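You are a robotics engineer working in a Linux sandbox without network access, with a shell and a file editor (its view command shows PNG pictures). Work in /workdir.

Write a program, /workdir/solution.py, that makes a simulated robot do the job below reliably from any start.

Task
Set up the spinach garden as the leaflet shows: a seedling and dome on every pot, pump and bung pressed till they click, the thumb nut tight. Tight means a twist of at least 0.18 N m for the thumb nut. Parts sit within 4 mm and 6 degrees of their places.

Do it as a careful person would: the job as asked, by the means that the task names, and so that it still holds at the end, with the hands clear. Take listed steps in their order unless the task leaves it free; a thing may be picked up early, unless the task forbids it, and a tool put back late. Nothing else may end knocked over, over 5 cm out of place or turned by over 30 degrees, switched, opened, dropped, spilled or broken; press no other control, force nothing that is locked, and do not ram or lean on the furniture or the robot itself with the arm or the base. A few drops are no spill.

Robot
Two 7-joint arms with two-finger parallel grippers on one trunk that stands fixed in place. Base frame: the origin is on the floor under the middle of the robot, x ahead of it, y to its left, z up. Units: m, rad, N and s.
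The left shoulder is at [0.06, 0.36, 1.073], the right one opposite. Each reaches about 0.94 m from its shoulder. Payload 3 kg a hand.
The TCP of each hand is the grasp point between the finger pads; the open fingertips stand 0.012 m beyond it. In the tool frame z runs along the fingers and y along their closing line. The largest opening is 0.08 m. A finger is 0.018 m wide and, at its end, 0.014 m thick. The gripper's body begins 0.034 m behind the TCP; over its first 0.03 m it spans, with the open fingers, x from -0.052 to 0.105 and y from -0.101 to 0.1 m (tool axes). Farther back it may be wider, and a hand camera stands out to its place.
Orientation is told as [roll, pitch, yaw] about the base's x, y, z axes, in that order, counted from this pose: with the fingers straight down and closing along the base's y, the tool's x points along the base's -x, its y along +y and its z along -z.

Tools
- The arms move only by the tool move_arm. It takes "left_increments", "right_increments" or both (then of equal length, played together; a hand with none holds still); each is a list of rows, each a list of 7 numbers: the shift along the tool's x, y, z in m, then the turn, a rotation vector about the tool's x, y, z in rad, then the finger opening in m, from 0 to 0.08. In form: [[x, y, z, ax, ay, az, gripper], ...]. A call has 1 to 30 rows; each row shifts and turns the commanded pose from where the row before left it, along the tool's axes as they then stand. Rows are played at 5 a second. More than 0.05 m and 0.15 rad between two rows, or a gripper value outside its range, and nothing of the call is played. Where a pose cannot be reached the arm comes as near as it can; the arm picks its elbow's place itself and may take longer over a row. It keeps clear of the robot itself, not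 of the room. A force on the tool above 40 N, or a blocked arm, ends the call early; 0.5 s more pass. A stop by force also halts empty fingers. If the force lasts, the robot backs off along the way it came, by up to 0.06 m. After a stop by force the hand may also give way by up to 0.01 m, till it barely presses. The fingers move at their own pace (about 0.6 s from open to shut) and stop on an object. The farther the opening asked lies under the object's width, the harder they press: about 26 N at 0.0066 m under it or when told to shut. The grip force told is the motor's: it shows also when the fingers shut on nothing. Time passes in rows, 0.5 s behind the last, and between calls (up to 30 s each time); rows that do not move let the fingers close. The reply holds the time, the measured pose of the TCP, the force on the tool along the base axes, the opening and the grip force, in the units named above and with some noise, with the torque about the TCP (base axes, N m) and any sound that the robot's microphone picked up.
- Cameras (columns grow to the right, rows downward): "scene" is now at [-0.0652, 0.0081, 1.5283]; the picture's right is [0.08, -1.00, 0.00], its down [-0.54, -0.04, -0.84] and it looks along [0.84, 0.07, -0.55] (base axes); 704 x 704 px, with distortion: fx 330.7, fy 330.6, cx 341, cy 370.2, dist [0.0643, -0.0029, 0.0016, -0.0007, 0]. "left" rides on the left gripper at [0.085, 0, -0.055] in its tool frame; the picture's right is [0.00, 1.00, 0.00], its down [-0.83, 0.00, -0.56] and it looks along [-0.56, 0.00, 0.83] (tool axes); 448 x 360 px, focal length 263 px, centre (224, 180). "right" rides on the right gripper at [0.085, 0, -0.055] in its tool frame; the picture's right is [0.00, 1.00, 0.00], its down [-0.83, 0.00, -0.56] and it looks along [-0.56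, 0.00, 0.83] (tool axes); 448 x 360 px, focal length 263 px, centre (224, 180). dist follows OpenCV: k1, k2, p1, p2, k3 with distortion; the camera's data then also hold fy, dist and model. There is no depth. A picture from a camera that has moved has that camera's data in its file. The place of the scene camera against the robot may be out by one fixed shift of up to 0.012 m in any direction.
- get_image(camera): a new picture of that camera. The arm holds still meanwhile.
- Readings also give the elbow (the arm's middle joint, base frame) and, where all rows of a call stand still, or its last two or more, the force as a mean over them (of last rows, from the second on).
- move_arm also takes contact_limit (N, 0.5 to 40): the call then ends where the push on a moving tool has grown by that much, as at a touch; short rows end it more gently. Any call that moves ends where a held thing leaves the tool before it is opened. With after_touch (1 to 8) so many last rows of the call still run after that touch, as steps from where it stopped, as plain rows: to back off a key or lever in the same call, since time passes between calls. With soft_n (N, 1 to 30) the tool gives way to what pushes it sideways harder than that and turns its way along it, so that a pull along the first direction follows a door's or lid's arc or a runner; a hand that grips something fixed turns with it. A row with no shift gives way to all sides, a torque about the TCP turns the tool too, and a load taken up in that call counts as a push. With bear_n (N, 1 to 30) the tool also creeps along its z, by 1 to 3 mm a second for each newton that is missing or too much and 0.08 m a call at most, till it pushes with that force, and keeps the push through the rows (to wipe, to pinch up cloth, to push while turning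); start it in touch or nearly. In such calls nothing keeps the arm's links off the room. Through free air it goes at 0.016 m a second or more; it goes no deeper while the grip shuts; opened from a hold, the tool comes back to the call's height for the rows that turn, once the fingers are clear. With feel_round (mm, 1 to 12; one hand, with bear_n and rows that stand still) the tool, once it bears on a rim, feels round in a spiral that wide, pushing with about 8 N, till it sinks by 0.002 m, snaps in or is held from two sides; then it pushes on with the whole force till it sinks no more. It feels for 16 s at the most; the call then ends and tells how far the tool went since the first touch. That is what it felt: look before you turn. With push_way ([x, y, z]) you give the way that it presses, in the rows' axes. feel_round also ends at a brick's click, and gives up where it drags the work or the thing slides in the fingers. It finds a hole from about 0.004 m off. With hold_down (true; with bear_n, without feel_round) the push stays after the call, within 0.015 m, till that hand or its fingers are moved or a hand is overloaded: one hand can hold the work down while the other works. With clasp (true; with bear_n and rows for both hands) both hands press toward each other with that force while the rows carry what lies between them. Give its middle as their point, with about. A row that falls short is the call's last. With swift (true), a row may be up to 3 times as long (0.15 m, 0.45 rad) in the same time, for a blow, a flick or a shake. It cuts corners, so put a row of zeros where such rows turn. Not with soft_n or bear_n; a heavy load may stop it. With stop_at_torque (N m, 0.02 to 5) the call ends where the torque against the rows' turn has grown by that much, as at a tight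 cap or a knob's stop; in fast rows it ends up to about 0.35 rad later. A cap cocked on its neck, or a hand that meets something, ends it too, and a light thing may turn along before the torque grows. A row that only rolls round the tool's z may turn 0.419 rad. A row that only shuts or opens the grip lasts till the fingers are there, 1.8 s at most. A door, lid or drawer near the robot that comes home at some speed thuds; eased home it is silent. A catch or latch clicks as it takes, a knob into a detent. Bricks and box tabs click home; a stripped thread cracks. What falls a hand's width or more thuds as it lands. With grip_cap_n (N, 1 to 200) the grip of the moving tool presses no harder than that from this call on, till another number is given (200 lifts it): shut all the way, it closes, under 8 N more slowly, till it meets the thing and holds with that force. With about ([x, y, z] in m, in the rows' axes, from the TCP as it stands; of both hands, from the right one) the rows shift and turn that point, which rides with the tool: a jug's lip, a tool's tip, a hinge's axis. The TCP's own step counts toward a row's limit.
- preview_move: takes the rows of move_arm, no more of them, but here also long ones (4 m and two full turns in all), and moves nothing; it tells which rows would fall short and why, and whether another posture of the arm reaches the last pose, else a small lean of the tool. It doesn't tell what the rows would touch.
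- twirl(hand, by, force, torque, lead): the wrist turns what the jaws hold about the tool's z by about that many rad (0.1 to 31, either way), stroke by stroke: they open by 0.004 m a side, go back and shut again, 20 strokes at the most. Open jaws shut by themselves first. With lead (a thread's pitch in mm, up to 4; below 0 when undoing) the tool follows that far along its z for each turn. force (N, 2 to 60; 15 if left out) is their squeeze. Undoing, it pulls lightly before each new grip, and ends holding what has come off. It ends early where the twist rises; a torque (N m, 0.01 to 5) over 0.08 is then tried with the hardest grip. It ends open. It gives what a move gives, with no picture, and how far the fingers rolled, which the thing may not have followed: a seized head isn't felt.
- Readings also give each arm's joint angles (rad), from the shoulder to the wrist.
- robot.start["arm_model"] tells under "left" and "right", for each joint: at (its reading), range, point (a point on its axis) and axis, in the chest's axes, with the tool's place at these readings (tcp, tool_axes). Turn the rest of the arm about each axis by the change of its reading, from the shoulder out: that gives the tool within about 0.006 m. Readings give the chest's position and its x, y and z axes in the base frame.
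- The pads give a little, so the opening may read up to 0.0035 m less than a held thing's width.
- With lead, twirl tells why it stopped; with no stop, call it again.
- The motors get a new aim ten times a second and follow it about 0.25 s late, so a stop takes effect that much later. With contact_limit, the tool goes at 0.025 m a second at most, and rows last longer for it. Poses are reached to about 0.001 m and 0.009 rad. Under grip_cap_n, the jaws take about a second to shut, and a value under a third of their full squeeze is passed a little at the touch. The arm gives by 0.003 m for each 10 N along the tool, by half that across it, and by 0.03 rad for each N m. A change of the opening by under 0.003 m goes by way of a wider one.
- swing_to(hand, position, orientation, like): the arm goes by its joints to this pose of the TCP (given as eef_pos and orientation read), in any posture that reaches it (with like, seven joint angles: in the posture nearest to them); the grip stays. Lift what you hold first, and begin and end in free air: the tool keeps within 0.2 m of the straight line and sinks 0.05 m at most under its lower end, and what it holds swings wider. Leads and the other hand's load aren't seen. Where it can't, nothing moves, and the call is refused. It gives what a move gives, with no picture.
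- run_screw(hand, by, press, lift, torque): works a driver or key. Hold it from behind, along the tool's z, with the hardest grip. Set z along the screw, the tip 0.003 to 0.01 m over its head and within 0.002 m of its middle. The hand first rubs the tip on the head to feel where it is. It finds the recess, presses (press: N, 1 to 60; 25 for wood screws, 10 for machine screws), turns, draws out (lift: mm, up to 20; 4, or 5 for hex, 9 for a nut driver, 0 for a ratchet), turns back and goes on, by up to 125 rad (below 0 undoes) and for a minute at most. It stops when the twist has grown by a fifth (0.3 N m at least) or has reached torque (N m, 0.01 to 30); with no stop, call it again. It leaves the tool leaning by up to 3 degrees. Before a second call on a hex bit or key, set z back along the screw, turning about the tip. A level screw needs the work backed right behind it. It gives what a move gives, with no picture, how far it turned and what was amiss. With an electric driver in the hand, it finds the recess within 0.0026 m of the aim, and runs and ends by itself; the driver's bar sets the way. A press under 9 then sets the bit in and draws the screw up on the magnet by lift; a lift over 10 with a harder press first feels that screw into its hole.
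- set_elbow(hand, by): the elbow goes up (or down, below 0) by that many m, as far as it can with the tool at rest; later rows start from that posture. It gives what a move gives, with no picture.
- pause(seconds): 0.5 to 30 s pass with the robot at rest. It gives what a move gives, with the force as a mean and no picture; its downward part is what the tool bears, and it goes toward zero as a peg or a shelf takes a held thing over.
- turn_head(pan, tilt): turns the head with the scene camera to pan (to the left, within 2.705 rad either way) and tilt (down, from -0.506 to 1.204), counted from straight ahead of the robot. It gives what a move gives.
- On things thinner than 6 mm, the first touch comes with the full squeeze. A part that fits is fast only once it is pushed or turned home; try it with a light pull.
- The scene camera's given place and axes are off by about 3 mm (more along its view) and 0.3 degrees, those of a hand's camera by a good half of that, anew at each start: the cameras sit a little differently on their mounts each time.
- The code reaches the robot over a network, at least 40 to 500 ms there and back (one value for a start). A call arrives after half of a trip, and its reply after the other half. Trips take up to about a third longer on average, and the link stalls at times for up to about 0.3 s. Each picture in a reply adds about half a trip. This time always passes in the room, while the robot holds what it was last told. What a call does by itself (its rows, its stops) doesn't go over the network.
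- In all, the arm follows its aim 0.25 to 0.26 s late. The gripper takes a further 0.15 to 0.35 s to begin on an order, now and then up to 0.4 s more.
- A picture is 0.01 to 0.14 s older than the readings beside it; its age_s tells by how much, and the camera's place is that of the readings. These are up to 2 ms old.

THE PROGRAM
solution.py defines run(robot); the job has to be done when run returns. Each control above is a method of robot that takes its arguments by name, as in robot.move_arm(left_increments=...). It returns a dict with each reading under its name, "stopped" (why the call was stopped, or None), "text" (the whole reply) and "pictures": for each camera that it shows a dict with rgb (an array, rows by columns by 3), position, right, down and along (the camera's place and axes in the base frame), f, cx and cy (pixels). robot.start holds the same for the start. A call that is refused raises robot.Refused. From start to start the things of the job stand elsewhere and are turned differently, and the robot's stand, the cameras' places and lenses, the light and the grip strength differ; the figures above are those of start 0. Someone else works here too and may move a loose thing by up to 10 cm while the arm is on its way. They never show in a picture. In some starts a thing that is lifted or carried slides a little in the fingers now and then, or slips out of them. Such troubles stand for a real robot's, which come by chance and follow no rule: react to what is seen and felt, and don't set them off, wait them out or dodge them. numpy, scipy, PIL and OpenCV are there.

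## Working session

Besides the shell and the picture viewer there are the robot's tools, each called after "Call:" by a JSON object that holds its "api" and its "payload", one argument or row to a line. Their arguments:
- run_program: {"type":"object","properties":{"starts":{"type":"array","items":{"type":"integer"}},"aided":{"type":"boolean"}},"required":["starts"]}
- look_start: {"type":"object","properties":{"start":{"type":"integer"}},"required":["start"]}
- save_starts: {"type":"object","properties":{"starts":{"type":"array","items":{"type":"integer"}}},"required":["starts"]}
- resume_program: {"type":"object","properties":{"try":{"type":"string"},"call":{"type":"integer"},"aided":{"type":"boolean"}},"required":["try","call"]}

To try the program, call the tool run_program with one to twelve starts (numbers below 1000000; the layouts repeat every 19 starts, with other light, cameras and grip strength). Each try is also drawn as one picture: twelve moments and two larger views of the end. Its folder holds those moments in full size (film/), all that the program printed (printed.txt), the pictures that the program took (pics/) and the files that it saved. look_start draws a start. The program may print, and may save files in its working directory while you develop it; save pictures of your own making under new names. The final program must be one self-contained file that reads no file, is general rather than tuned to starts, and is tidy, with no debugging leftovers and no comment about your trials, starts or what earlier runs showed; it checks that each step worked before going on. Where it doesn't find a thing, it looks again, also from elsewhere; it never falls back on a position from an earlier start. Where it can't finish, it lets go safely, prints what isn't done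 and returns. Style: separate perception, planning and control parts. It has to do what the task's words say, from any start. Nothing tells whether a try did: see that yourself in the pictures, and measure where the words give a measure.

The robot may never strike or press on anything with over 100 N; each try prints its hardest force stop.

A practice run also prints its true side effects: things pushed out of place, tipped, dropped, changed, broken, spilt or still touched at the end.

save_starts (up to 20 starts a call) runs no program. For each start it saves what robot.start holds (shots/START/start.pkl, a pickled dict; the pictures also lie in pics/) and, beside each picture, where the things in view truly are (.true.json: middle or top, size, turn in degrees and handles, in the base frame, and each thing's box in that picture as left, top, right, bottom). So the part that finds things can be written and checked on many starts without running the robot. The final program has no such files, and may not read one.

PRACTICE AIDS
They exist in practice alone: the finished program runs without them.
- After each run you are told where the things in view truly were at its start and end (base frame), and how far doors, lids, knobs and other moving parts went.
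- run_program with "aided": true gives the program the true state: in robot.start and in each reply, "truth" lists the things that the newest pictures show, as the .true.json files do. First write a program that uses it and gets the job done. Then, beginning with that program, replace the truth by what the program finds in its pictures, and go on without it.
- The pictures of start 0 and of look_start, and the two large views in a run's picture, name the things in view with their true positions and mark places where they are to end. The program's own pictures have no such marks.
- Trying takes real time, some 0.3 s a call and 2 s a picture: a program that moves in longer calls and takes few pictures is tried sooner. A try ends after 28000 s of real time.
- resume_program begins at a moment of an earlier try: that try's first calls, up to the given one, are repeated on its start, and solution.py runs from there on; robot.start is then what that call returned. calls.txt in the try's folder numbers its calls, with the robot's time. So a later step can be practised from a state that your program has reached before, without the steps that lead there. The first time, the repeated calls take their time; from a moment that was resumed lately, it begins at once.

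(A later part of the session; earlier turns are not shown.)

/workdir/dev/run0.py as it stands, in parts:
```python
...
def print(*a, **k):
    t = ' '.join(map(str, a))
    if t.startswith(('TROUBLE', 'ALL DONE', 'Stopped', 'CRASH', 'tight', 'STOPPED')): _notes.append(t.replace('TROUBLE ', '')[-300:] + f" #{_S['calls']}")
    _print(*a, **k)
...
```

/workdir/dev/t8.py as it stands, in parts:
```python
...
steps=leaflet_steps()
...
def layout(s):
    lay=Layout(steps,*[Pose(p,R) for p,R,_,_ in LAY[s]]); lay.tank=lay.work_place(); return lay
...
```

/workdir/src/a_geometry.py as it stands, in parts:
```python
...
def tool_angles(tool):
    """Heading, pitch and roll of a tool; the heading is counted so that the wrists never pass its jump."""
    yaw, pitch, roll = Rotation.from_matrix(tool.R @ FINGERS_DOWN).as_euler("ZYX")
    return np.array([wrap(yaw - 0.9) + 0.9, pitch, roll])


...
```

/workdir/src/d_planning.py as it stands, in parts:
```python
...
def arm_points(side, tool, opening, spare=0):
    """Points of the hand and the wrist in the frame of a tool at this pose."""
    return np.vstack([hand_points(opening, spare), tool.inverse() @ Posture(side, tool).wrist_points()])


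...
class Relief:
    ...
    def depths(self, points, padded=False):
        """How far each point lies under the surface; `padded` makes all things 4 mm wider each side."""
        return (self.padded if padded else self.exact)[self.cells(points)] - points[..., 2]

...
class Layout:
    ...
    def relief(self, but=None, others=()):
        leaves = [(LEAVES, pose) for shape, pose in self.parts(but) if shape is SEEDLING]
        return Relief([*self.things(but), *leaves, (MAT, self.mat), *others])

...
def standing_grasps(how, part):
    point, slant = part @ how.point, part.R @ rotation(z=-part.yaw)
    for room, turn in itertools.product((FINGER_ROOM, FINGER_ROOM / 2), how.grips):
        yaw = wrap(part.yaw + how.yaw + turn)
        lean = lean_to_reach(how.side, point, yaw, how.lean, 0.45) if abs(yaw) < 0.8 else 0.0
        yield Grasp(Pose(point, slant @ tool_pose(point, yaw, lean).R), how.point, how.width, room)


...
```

```bash
cd /workdir; cat dev/t8.py dev/t14.py dev/hooks.py dev/load.py dev/ed.py build.py; cat dev/sum.sh dev/log.sh
```

```text
from load import *
import sys
steps=leaflet_steps()
LAY={}
if os.path.exists('lay.pkl'): LAY=pickle.load(open('lay.pkl','rb'))
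else:
  for s in range(19):
    st=pickle.load(open(f'/workdir/shots/{s}/start.pkl','rb')); V={h:View(st['pictures'][h],.08,mount_from_fingers(st['pictures'][h],.08) or Pose()) for h in ('left','right')}
    P=[search(V[h],sh,g,.18,t)[0] for sh,h,g,t in ((TANK,"left",upright(.8,0,TABLE),.6),(TRAY,"right",upright(.66,-.3,.748),.3),(DECK,"left",upright(.72,.3,.756),.35))]
    LAY[s]=[(p.pose.p,p.pose.R,p.match,p.in_view) for p in P]
  pickle.dump(LAY,open('lay.pkl','wb'))
def layout(s):
    lay=Layout(steps,*[Pose(p,R) for p,R,_,_ in LAY[s]]); lay.tank=lay.work_place(); return lay
if __name__=='__main__':
 for n in range(19):
  lay=layout(n); out=[]
  for s in steps:
    h=s.handling; part=lay.loose[s]; R=lay.relief(but=s); g=plan_grasp(s,part,R); G=g; g=G.tool; grip=squared_grip(h,G.point,g,part)
    seat,ok=plan_seating(h,lay.tank@s.seat,grip,G.opening,R); tool=seat@grip.inverse()
    a=awkwardness(h.side,g,G.opening,R)[:2]; t1=wrap(heading(g)-part.yaw-h.yaw); t2=wrap(seat.yaw-lay.tank.yaw)
    if any(a) or abs(t1)>.05 or abs(t2)>.05 or not ok: out.append(f"{s.name}: {t1:.2f} lean{np.arccos(-g.R[2,2]):.2f} {[int(x) for x in a]} {t2:.2f} {ok}")
    del lay.loose[s]; lay.fitted.append(s)
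  print(n,[(round(m,2),round(v,2)) for _,_,m,v in LAY[n]],out)
# coverage of fallen-part recovery (geometry only)
from t8 import *
import collections
rng=np.random.default_rng(int(sys.argv[1])); N=int(sys.argv[2]); res=collections.Counter(); bad=[]
names=sys.argv[3].split(',') if sys.argv[3:] else None
def state(n,s):
    lay=layout(n)
    for o in steps[:steps.index(s)]: del lay.loose[o]; lay.fitted.append(o)
    return lay
def sample(lay,s,R,att):
    h=s.handling; part=lay.loose[s]; G=plan_grasp(s,part,R); grip=squared_grip(h,G.point,G.tool,part)
    seat,_=plan_seating(h,lay.tank@s.seat,grip,G.opening,R)
    way=plan_way(h.side,G.tool.moved(z=.015),seat.moved(z=h.hover)@grip.inverse(),G.opening,grip@s.shape.skin(4*MM),R,TABLE+TRAY_LEVEL+h.top+TIP+3*MM)
    for _ in range(300):
        p=way[rng.integers(len(way))].p+rng.normal(0,.03,3); A=rotation(z=rng.uniform(-np.pi,np.pi))@att
        pose=Pose(p-A@s.shape.middle,A).at_height(TABLE); pts=pose@s.shape.skin(3*MM); d=R.depths(pts); pose=pose.moved(z=d.max()); pts[:,2]+=d.max()
        low=pts[pts[:,2]<pts[:,2].min()+2*MM]
        if (R.depths(low)>-9*MM).mean()>.8 and min(abs(pts[:,2].min()-TABLE-k*MM) for k in (0,8,74))<1.5*MM and p[0]>.55 and R.depths(pose@s.shape.middle[None])[0]>-(pose@s.shape.middle)[2]+pts[:,2].min()-9*MM: return pose
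def solve(lay,s,R):
    h=s.handling; log=[]
    for k in range(4):
        part=lay.loose[s]; G=plan_grasp(s,part,R)
        if G is None: return 'unreachable',log
        a=awkwardness(h.side,G.tool,G.opening,R)
        grip=squared_grip(h,G.point,G.tool,part); log.append(f"g{np.round(tool_angles(G.tool)[:2],1)}z{G.point[2]*1000:.0f}")
        if a[1]:
            d=R.depths(G.tool@arm_points(h.side,G.tool,G.opening)).max()
            R2=Relief([(sh,p) for sh,p in lay.things(but=s) if apart(p,lay.tank)>.1 and sh is not GARDEN or sh is BARE_TRAY]); G2=plan_grasp(s,part,R2)
            return ('graze' if d<3*MM else 'blocked-tank' if G2 and not awkwardness(h.side,G2.tool,G2.opening,R2)[1] and part.p[2]<.8 else 'blocked-deck' if part.p[2]>.8 else 'blocked-parts'),log+[f"{d*1000:.0f}mm"]
        if plan_seating(h,lay.tank@s.seat,grip,G.opening,R)[1]: return f'ok{k}',log
        try: pl,rest=plan_setting_down(s,grip,lay)
        except Trouble: return 'noroom',log
        log.append(f"s{np.round(tool_angles(pl@grip.inverse())[:2],1)}t{rest.tilt:.1f}"); lay.loose[s]=rest
    return 'loop',log
if __name__=='__main__':
  for i in range(N):
    c=[s for s in steps if s.shape not in (DECK,LAMP) and (not names or s.shape.name in names)]; s=c[i%len(c)]; n=int(rng.integers(19)); lay=state(n,s); R=lay.relief(but=s)
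    kind=rng.choice(['lying','down'],p=[.85,.15]) if s.shape in (POT,DOME,BUNG,NUT) else 'lying'
    att=rotation(y=np.pi) if kind=='down' else rotation(x=QUARTER) if s.shape is PUMP and rng.random()<.5 else rotation(y=lying_tilt(s.shape))
    pose=sample(lay,s,R,att)
    if pose is None: continue
    lay.loose[s]=pose; t=time.time(); r,log=solve(lay,s,R); res[s.shape.name,r]+=1
    if not r.startswith('ok') or os.environ.get('V'): print(n,s.name,kind,np.round((lay.tank.inverse()@pose@s.shape.middle)*1000),round(np.arctan2(pose.R[1,2],pose.R[0,2]),1),r,*log,f"{time.time()-t:.0f}s")
  for sh in dict.fromkeys(k[0] for k in res): print(sh,{k[1]:v for k,v in sorted(res.items()) if k[0]==sh})

# ============================ DEV HOOKS (never in the final file) ============================
import json as _json, time as _time, pickle as _pickle, traceback as _tb
np.set_printoptions(suppress=True, linewidth=200)
_S = dict(calls=0, views=0, robot=None)
def _fmt(p): return f"{np.round(p.p*1000,1)} y{np.degrees(p.yaw):.1f} t{np.degrees(p.tilt):.1f}"
class _Robot:
    def __init__(s, r): s._r = r; s.start = r.start; s.Refused = r.Refused
    def __getattr__(s, n):
        f = getattr(s._r, n)
        def g(**k):
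            r = f(**k); _S['calls'] += 1
            if 'left the tool' in str(r.get('stopped')): _S['slip'] = 1
            if n == 'get_image':
                if r.get('truth'): _truth(r, 1)
                _S['pic'] = r['pictures'][k['camera']]; _S['cam'] = k['camera']; return r
            h = k.get('hand') or ('left' if 'left_increments' in k else 'right')
            o = {a: (np.round(b, 2).tolist() if a == 'push_way' else b) for a, b in k.items() if 'incr' not in a and a != 'hand'}
            nrows = len(k.get(h + '_increments', []))
            extra = [l for l in r['text'].split('\n') if not l.startswith(('time:', 'left_', 'right_', 'chest', 'head', 'left joints', 'right joints')) and l.strip()]
            print(f"  #{_S['calls']} t{r['time']} {h[0]} {n if n!='move_arm' else nrows} {o or ''} p{np.round(np.array(r[h+'_eef_pos'])*1000,1).tolist()} o{r[h+'_orientation']} F{r.get(h+'_mean force', r[h+'_wrist_force'])} M{r[h+'_moment']} w{r[h+'_gripper_width']*1000:.1f}/{r[h+'_gripper_force']} ey{r[h+'_elbow'][1]:.2f}", extra or '')
            return r
        return g
_look = Arm.look
def _look2(self):
    v = _look(self); v.tag = f"v{_S['calls']:03d}{self.side[0]}"; v.items = {}
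    d = {k: (x.tolist() if hasattr(x, 'tolist') else x) for k, x in _S['pic'].items() if k != 'rgb'}
    d.update(opening=self.width, mount=[self.mount.p.tolist(), self.mount.R.tolist()], reading=[self.pose.p.tolist(), self.pose.R.tolist()], fits=[])
    v.meta = d
    cv2.imwrite(v.tag + '.png', v.rgb[:, :, ::-1]); _json.dump(d, open(v.tag + '.json', 'w'))
    print(f"  #{_S['calls']} look {v.tag} tool-reading {np.round((v.tool.p-self.pose.p)*1000,2)} {np.round(rotation_vector(v.tool.R@self.pose.R.T)*1000,1)}")
    return v
Arm.look = _look2
def _log(kind, view, shape, guess, s):
    print(f"    {kind} {shape.name}: {_fmt(s.pose)} d{np.round((s.pose.p-guess.p)*1000,1)} m{s.match:.2f} v{s.in_view:.2f}")
    if hasattr(view, 'meta'):
        view.meta['fits'].append([shape.name, s.pose.p.tolist(), s.pose.R.tolist(), s.match, kind, guess.p.tolist(), guess.R.tolist()])
        _json.dump(view.meta, open(view.tag + '.json', 'w'))
_fit, _search = fit, search
def fit(view, shape, pose, *a, **k):
    s = _fit(view, shape, pose, *a, **k)
    if not _S.get('in') and not k.get('also'): _log('fit', view, shape, pose, s)
    return s
def search(view, shape, guess, radius, *a, **k):
    _S['in'] = True; t = _time.process_time()
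    try: S = _search(view, shape, guess, radius, *a, **k)
    finally: _S['in'] = False
    if S: _log(f'search r{radius*1000:.0f} {_time.process_time()-t:.1f}s', view, shape, guess, S[0])
    else: print('    search', shape.name, radius, 'nothing')
    return S
def _truth(r, odd=0):
    t = r.get('truth') or []
    for x in t.get('things', []) if isinstance(t, dict) else t:
        if not odd or x['tilt'] > 3 or (_S.get('thumb nut') and x['name'].split()[-1] in ('nut', 'head', 'post', 'tank')): print('   TRUE', x['name'], x['centre'], x['yaw'], x['tilt'])
def _enc(o):
    if isinstance(o, Pose): return {'P': [o.p.tolist(), o.R.tolist()]}
    if isinstance(o, Step): return {'S': o.name}
    if isinstance(o, Layout): return {'L': _enc(vars(o))}
    if isinstance(o, (list, tuple)): return [_enc(x) for x in o]
    if isinstance(o, dict): return {'D': [[_enc(k), _enc(v)] for k, v in o.items()]}
    if isinstance(o, (np.floating, np.bool_)): return o.item()
    return o
def _dec(o, steps):
    if isinstance(o, list): return [_dec(x, steps) for x in o]
    if isinstance(o, dict):
        if 'P' in o: return Pose(o['P'][0], np.array(o['P'][1]))
        if 'S' in o: return next(s for s in steps if s.name == o['S'])
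        if 'L' in o:
            l = Layout.__new__(Layout); vars(l).update(_dec(o['L'], steps)); return l
        return {_dec(k, steps): _dec(v, steps) for k, v in o['D']}
    return o
def _save(job, name):
    st = {k: _enc(v) for k, v in vars(job).items() if k not in ('robot', 'arms', 'steps', 'imprint', 'overviews', 'failed', 'mistaken', 'grasp') and not callable(v)}
    st['arms'] = {h: [_enc(a.mount), a.opening, a.held_width] for h, a in job.arms.items()}; st['calls'] = _S['calls']
    _json.dump(st, open(f"state_{name.replace(' ', '')}.json", 'w')); print(f"== {name} (after call {_S['calls']})")
def _restore(job, st):
    for k, v in st.items():
        if k == 'arms':
            for h, (m, o, w) in v.items(): a = job.arms[h]; a.mount = _dec(m, job.steps); a.opening = o; a.held_width = w
        elif k == 'calls': _S['calls'] = v
        else: setattr(job, k, _dec(v, job.steps))

_ff = fit_fallen
def fit_fallen(views, shape, pose, covers):
    _S['in'] = True
    try: s = _ff(views, shape, pose, covers)
    finally: _S['in'] = False
    if s.merit > .5: _log(f'fallen{len(views)}', views[0], shape, pose, s)
    return s
import glob,json,pickle,time,os
for _f in sorted(glob.glob('/workdir/src/*.py')): exec(compile(open(_f).read(),_f,'exec'))
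np.set_printoptions(suppress=True,linewidth=200)
def pic(path):
    d=json.load(open(path+'.json')); d['rgb']=cv2.imread(path+'.png')[:,:,::-1].copy(); return d
def mp(d): return Pose(d[:3],rotation(*d[3:]))
def draw(view,items,scale=1.5,gain=1.2):
    rgb=(255*(view.rgb/255.)**(1/gain)).astype(np.uint8)
    im=cv2.resize(rgb[:,:,::-1],None,fx=scale,fy=scale,interpolation=cv2.INTER_CUBIC)
    for sh,pose in items:
        P,_,_=visible_outline(view,sh,pose)
        for p in (view.project(P)+.5)*scale-.5: cv2.circle(im,tuple(int(a*16) for a in p),12,(255,0,255),-1,cv2.LINE_AA,4)
    return np.ascontiguousarray(im[::-1,::-1])
def grid(L,cols,out):
    L=list(L)
    while len(L)%cols: L.append(L[0]*0)
    cv2.imwrite(out,np.vstack([np.hstack(L[i:i+cols]) for i in range(0,len(L),cols)]))
def fmt(p): return f"{np.round(p.p*1000,1)} yaw {np.degrees(p.yaw):.1f} tilt {np.degrees(p.tilt):.1f}"
def sub(f,a,b):
    f='/workdir/src/'+f; s=open(f).read(); assert s.count(a)==1,(f,s.count(a),a); open(f,'w').write(s.replace(a,b))
def between(f,a,b,new):
    f='/workdir/src/'+f; s=open(f).read(); i=s.index(a); j=s.index(b,i) if b else len(s); open(f,'w').write(s[:i]+new+s[j:])
"""build.py [dev [runner=run0] [state=runs/..json] [stop=name] [drop=name:share]]"""
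import glob,sys,json,re
src=''.join(open(f).read().rstrip('\n')+'\n\n\n' for f in sorted(glob.glob('/workdir/src/*.py'))).rstrip('\n')+'\n'
if 'dev' in sys.argv:
    a=dict(x.split('=') for x in sys.argv[2:])
    st=json.load(open(a['state'])) if 'state' in a else None
    src+=open('/workdir/dev/hooks.py').read()+f"STATE={st!r}\nSTOP={a.get('stop')!r}\nDROP={a.get('drop')!r}\n"+open(f"/workdir/dev/{a.get('runner','run0')}.py").read()
    if st: print('resume at call',st['calls'])
else:
    src=re.sub(r'^.*# DEV\n','',src,flags=re.M)
compile(src,'solution.py','exec'); open('/workdir/solution.py','w').write(src); print(len(src.split('\n')),'lines')
#!/bin/bash
# sum.sh RUNPREFIX : troubles, misses, slides per try
for d in /workdir/runs/$1*; do echo "--- $(basename $d)"; awk '/^== /{st=$0; sub(/== /,"",st); sub(/ \(after.*/,"",st)} /^missed/{c[st]++} /^TROUBLE|^FAILED|Trouble:|Error|ALL DONE|TRUE|^tight/{print substr($0,1,120) " " k} /^ *slid /{print st, r, $0, k} /^ *rest /{r=$2} /search r180/{if(st!="") h[st]++} /^ *#[0-9]/{k=$1} END{s=""; for(n in c) s=s n " x" c[n] "; "; t=""; for(n in h) t=t n " x" h[n] "; "; print "misses: " s " hunts: " t " calls " k}' $d/printed.txt | uniq; done
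#!/bin/bash
# log.sh RUN [width] : compact printed.txt
sed -e 's/"stopped in row \([0-9]*\)[^"]*as much as was asked[^"]*"/TOUCH\1/' -e "s/{'contact_limit': \([0-9.]*\)}/L\1/" -e 's/, / /g' -e 's/ ey[-0-9.]*//' -e 's/  */ /g' /workdir/runs/$1*/printed.txt | grep -v ' look v' | cut -c1-${2:-170}
```

```bash
cd /workdir/dev; cat run0.py; cat > t15.py <<'E'
from t8 import *
lay=layout(0)
for s in steps[:3]: del lay.loose[s]; lay.fitted.append(s)
s=steps[3]; R=lay.relief(but=s); G=next(standing_grasps(s.handling,lay.loose[s]))
P=arm_points('right',G.tool,G.opening); d=R.depths(G.tool@P); print(tool_angles(G.tool), G.tool.p); print(np.round(P[d>0]*1000)[::4], np.round(d[d>0]*1000)[::4]); print(lay.loose[steps[-3]].p)
E
python3 t15.py; python3 t8.py | head -5
```

```text
_print, _notes = print, []
def print(*a, **k):
    t = ' '.join(map(str, a))
    if t.startswith(('TROUBLE', 'ALL DONE', 'Stopped', 'CRASH', 'tight', 'STOPPED')): _notes.append(t.replace('TROUBLE ', '')[-300:] + f" #{_S['calls']}")
    _print(*a, **k)
class _Stop(Exception): pass
_complete, _review, _travel, _work = Job.complete, Job.review, Job.travel, Job.work
def _c(job, step):
    _save(job, step.name if step.name not in _S else step.name + 'again'); _S[step.name] = 1
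    if step.name == STOP: raise _Stop()
    return _complete(job, step)
def _r(job):
    print(f"== review (after call {_S['calls']})"); return _review(job)
_drops = dict((d.split(':')[0], float(d.split(':')[1])) for d in DROP.split(',')) if DROP else {}
def _t(job, arm, goal, opening=None):
    if arm.held_width and job.step.name in _drops:
        share = _drops.pop(job.step.name)
        way = plan_way(arm.side, arm.aim, goal, job.grasp.opening, job.grip @ job.step.shape.skin(4*MM), job.surroundings(arm), TABLE + TRAY_LEVEL + job.step.handling.top + TIP + 3*MM)
        way = way[:1 + int(share % 1 * len(way))]; at, rows = arm.aim, []
        if share > 1: way = [w.moved(z=.03 * int(share)) for w in way]
        for g in way: at, rows = g, rows + rows_between(at, g, arm.opening, .04)
        for r in rows[-3:]: r[6] = job.grasp.opening
        arm.held_width = None; arm.opening = job.grasp.opening; arm.play(rows + arm.still(2)); _S['slip'] = 1
        raise Trouble('DROPPED on purpose')
    _travel(job, arm, goal, opening)
Job.complete, Job.review, Job.travel = _c, _r, _t
def _w(job):
    if STATE:
        _restore(job, STATE); job.survey = lambda: None
        def once(): del job.pull_tank
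        job.pull_tank = once
    try: _work(job)
    except _Stop: print('STOPPED as asked'); return
    except Exception:
        print('FAILED', _tb.format_exc()[-400:])
        for a in job.arms.values(): a.look()
        _truth(job.robot._r.get_image(camera='scene'), 1)
        raise
    print('ALL DONE')
Job.work = _w
_run = run
def run(robot):
    try: _run(_Robot(robot))
    except Exception: print('CRASH', _tb.format_exc()[-600:])
    _print('='*2100); _print('; '.join(_notes)[-1200:])
[-0.01748831  0.          0.        ] [ 0.80950083 -0.24031578  0.76999999]
[[ -76.  -43. -150.]
 [ -76.  -43. -135.]
 [ -76.  -43. -119.]
 [ -76.  -43. -105.]
 [ -76.  -39. -139.]
 [ -76.  -39. -123.]
 [ -76.  -39. -107.]
 [ -76.  -31. -150.]
 [ -72.  -43. -150.]
 [ -72.  -35. -150.]
 [ -72.  -27. -150.]
 [ -68.  -39. -150.]
 [ -68.  -31. -150.]
 [ -64.  -43. -150.]
 [ -64.  -35. -150.]
 [ -64.  -27. -150.]
 [ -60.  -39. -150.]
 [ -60.  -31. -150.]] [ 3. 19. 34. 48. 15. 30. 46.  3.  3. 20.  3. 20. 33.  3. 20.  3.  3.  3.]
[ 0.87609599 -0.27548573  0.74799999]
0 [(0.82, 0.85), (0.84, 1.0), (1.0, 1.0)] ['bung: 0.39 lean0.00 [0, 50] -0.39 True']
1 [(0.85, 0.93), (0.87, 1.0), (1.0, 1.0)] ['bung: 0.39 lean0.00 [0, 54] -0.39 True']
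2 [(0.75, 0.84), (0.86, 0.97), (0.99, 0.93)] ['bung: -0.59 lean0.00 [0, 51] 0.59 True']
3 [(0.9, 0.93), (0.81, 1.0), (1.0, 1.0)] ['bung: 0.59 lean0.00 [0, 59] -0.59 True']
4 [(0.89, 0.94), (0.9, 1.0), (1.0, 1.0)] ['bung: -3.14 lean0.00 [0, 40] -3.14 True']
  if any(a) or abs(t1)>.05 or abs(t2)>.05 or not ok: out.append(f"{s.name}: {t1:.2f} lean{np.arccos(-g.R[2,2]):.2f} {[int(x) for x in a]} {t2:.2f} {ok}")
```

```bash
cd /workdir; ls runs | tail -30; ls runs/033_start106 | grep -v '^v[0-9]' | head -50; ls runs/033_start106/film
```

```text
024_start6
024_start7
025_start10
025_start2
025_start3
025_start6
025_start8
025_start9
026_start10
026_start8
027_start100
027_start101
027_start102
027_start103
028_start101
029_start101
030_start104
030_start105
031_start104
032_start104
033_start106
033_start107
033_start108
033_start109
033_start110
033_start111
033_start112
033_start113
034_start0
035_start0
calls.txt
film
film.png
pics
printed.txt
solution.py
state_bung.json
state_deck.json
state_dome1.json
state_dome2.json
state_dome3.json
state_dome4.json
state_lamp.json
state_levelstick.json
state_post.json
state_pot1.json
state_pot2.json
state_pot3.json
state_pot4.json
state_pump.json
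state_seedling1.json
state_seedling2.json
state_seedling3.json
state_seedling4.json
state_thumbnut.json
00_0s.png
01_27s.png
02_62s.png
03_85s.png
04_109s.png
05_159s.png
06_205s.png
07_292s.png
08_365s.png
09_458s.png
10_635s.png
11_692s.png
```

```bash
cd /workdir; python3 -c "
import cv2,glob,numpy as np
L=[cv2.imread(f) for f in sorted(glob.glob('runs/033_start106/film/*.png'))]
print(L[0].shape)
L=[L[i] for i in (0,3,5,8)]
cv2.imwrite('tmp/a.png',np.vstack([np.hstack(L[:2]),np.hstack(L[2:])]))"
```

```text
(400, 640, 3)
```

View /workdir/tmp/a.png

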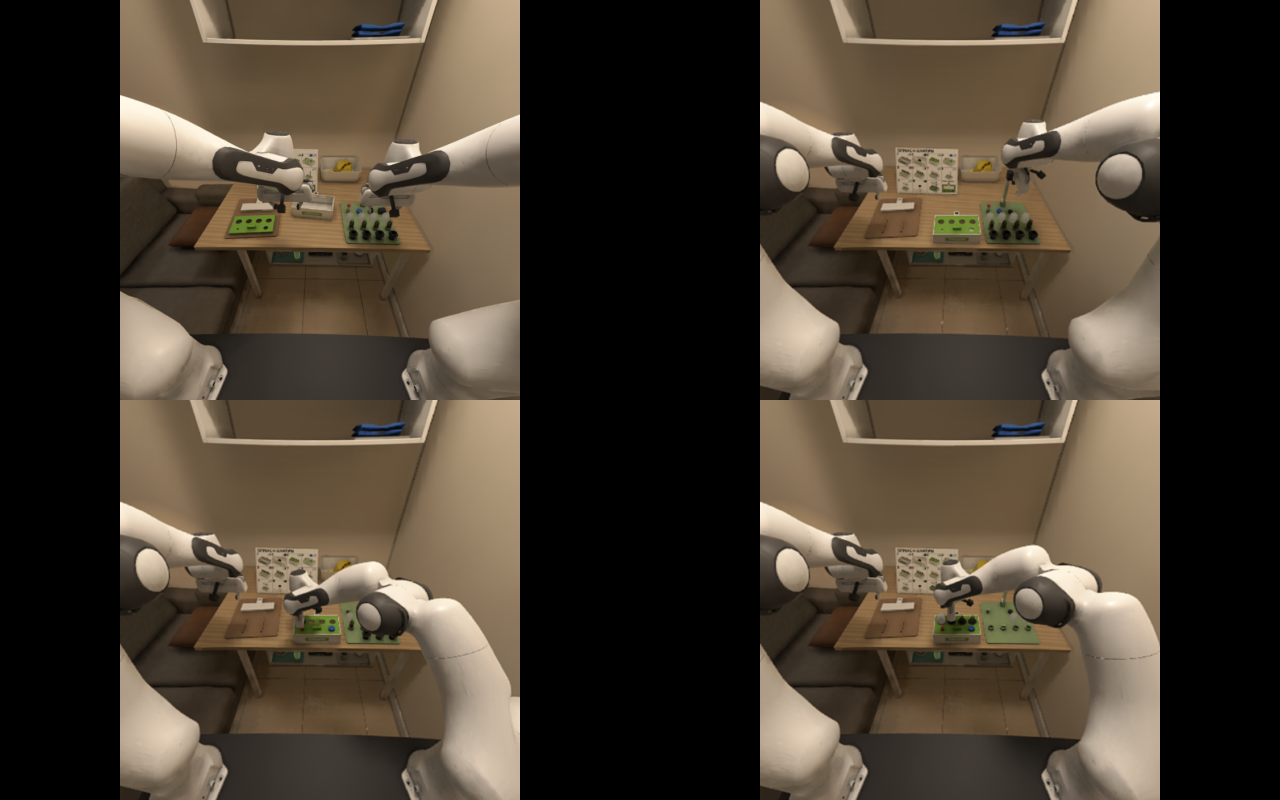

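```bash
cd /workdir/dev; cat t12.py | head -40; ls ../runs/034_start0 ../runs/035_start0 ../runs/034_start0/pics ../runs/035_start0/pics; cat runlean.py
```

```text
from load import *
import sys
exec(open('hooks.py').read().split('def _enc')[1].join(['def _enc','']).split('def _save')[0])
steps=leaflet_steps(); st=json.load(open('/workdir/runs/027_start101/state_pump.json')); L0=_dec(st['layout'],steps)
lay=Layout(steps,L0.tank,L0.tray,L0.mat); ims=[]
for step in steps:
    how=step.handling; rel=lay.relief(but=step); part=lay.loose[step]
    g=plan_grasp(step,part,rel); g=getattr(g,'tool',g); grip=g.inverse()@part
    seat,ok=plan_seating(how,lay.tank@step.seat,grip,rel); goal=seat.moved(z=how.hover)@grip.inverse()

    t=time.time(); way=plan_way(how.side,g.moved(z=.02),goal,hand_points(how.opening),grip@step.shape.skin(4*MM),rel,TABLE+TRAY_LEVEL+how.top+TIP+.003); t=time.time()-t
    P=np.array([w@grip.p for w in way]); print(step.name,ok,f'{t:.2f}s',len(way),np.round((P[:,2]-TABLE)*1000).astype(int).tolist())
    im=cv2.cvtColor(np.clip((rel.exact-TABLE)*2000+40,0,255).astype(np.uint8),8)
    c=((np.array([w.p for w in way])[:,:2]-rel.CORNER)/rel.CELL).astype(np.int32)
    for a,z in zip(c,P[:,2]): cv2.circle(im,(int(a[1]),int(a[0])),2,(0,255,0) if z<TABLE+.05 else (0,0,255),-1)
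    im=im[100:340,170:640][::-1,::-1].copy(); cv2.putText(im,step.name,(3,14),0,.5,(0,255,255)); 
    if step.number in (0,3): ims.append(im)
    del lay.loose[step]; lay.fitted.append(step)
grid([cv2.resize(i,None,fx=.65,fy=.65) for i in ims],4,'/workdir/tmp/a.png')
../runs/034_start0:
calls.txt
film
film.png
hand.pkl
pics
printed.txt
solution.py

../runs/034_start0/pics:
000_left.json
000_left.png
000_right.json
000_right.png
000_scene.json
000_scene.png
004_scene.json
004_scene.png
006_scene.json
006_scene.png
008_scene.json
008_scene.png
010_scene.json
010_scene.png

../runs/035_start0:
calls.txt
film
film.png
pics
printed.txt
solution.py

../runs/035_start0/pics:
000_left.json
000_left.png
000_right.json
000_right.png
000_scene.json
000_scene.png
def posture(side, tool):
    z, base = tool.R[:, 2], tool @ (0, 0, -0.207) - SHOULDERS[side]
    forearm = base * (1, 1, 0)
    for _ in range(6):
        out = forearm - (forearm @ z) * z; out /= np.linalg.norm(out)
        wrist = base - 0.088 * out
        d = np.linalg.norm(wrist)
        slope = np.arcsin(wrist[2] / d) - np.arccos(np.clip((d * d + 0.3928 ** 2 - 0.3266 ** 2) / (2 * d * 0.3928), -1, 1)) - 0.2116
        bearing = np.arctan2(wrist[1], wrist[0])
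        forearm = rotation(z=bearing) @ rotation(y=-slope) @ (1, 0, 0)
    hinge = np.cross(forearm, z); hinge /= np.linalg.norm(hinge)
    side_axis = rotation(z=bearing) @ (0, 1, 0)
    return np.round([d, np.arctan2(np.cross(side_axis, hinge) @ forearm, side_axis @ hinge), np.arccos(forearm @ z), np.arctan2(np.cross(hinge, tool.R[:, 1]) @ z, hinge @ tool.R[:, 1])], 2)
def run(robot):
    arm, left = Arm(robot, 'right'), Arm(robot, 'left')
    left.move(tool_pose((0.5, 0.45, 1.1)))
    last = {}
    note = arm.note
    def n2(r): last.update(r); note(r)
    arm.note = n2
    def go(P, h, l):
        g = tool_pose(P, h, l); s = arm.aim
        try: arm.move(*[Pose(s.p + k / 6 * (g.p - s.p), turning(s, g, k / 6)) for k in range(1, 7)], rest=1); ok = ''
        except Trouble as t: ok = 'X'
        print(P[0], h, l, ok, posture('right', g), np.round(last['right_joint angles'], 2)[[2, 4, 5, 6]], round(last['right_elbow'][1], 2), 'LEAN' * ('leant' in last['text']))
    for P in ((0.64, -0.25, 0.9), (0.74, -0.15, 0.9)):
        go(P, 0, 0)
        for h, l in ((0, .75), (-.8, .75), (-1.5, .75), (.5, .75), (1, .6), (-.8, -.6), (.8, -.6), (1.57, -.8), (2.0, -.8), (2.4, -.8), (2.8, -.8), (0, .75)):
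            go(P, h, l)
        go(P, 0, 0)
```

```bash
cd /workdir; python3 -c "
import cv2,glob,numpy as np
L=[cv2.imread(f) for f in sorted(glob.glob('runs/034_start0/pics/0*_scene.png'))][1:]
L=[cv2.resize(i[150:500,180:530],None,fx=1.8,fy=1.8,interpolation=cv2.INTER_CUBIC) for i in L]
cv2.imwrite('tmp/a.png',np.vstack([np.hstack(L[:2]),np.hstack(L[2:])]))"; cat runs/034_start0/calls.txt | cut -c1-200; tail -22 runs/034_start0/solution.py
```

```text
1 2.9 s move_arm
2 6.1 s move_arm
3 6.5 s get_image
4 10.6 s move_arm
5 10.9 s get_image
6 14.9 s move_arm
7 15.3 s get_image
8 18.3 s move_arm
9 18.6 s get_image
        else: setattr(job, k, _dec(v, job.steps))

_ff = fit_fallen
def fit_fallen(views, shape, pose, covers):
    _S['in'] = True
    try: s = _ff(views, shape, pose, covers)
    finally: _S['in'] = False
    if s.merit > .5: _log(f'fallen{len(views)}', views[0], shape, pose, s)
    return s
STATE=None
STOP=None
DROP=None
def run(robot):
    arm, left = Arm(robot, 'right'), Arm(robot, 'left')
    left.move(tool_pose((0.5, 0.45, 1.1)))
    out = []
    def shot():
        r = robot.get_image(camera='scene'); p = dict(r['pictures']['scene']); p['tool'] = (arm.pose.p, arm.pose.R); p['w'] = arm.width; out.append(p)
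    P = (0.42, 0.0, 1.2)
    for yaw, op in ((0, .08), (QUARTER, .08), (np.pi, .02), (2.3, .02)):
        arm.move(Pose(P, rotation(y=0.5) @ tool_pose(P, yaw).R), opening=op, rest=3); shot()
    _pickle.dump(out, open('hand.pkl', 'wb'))
```

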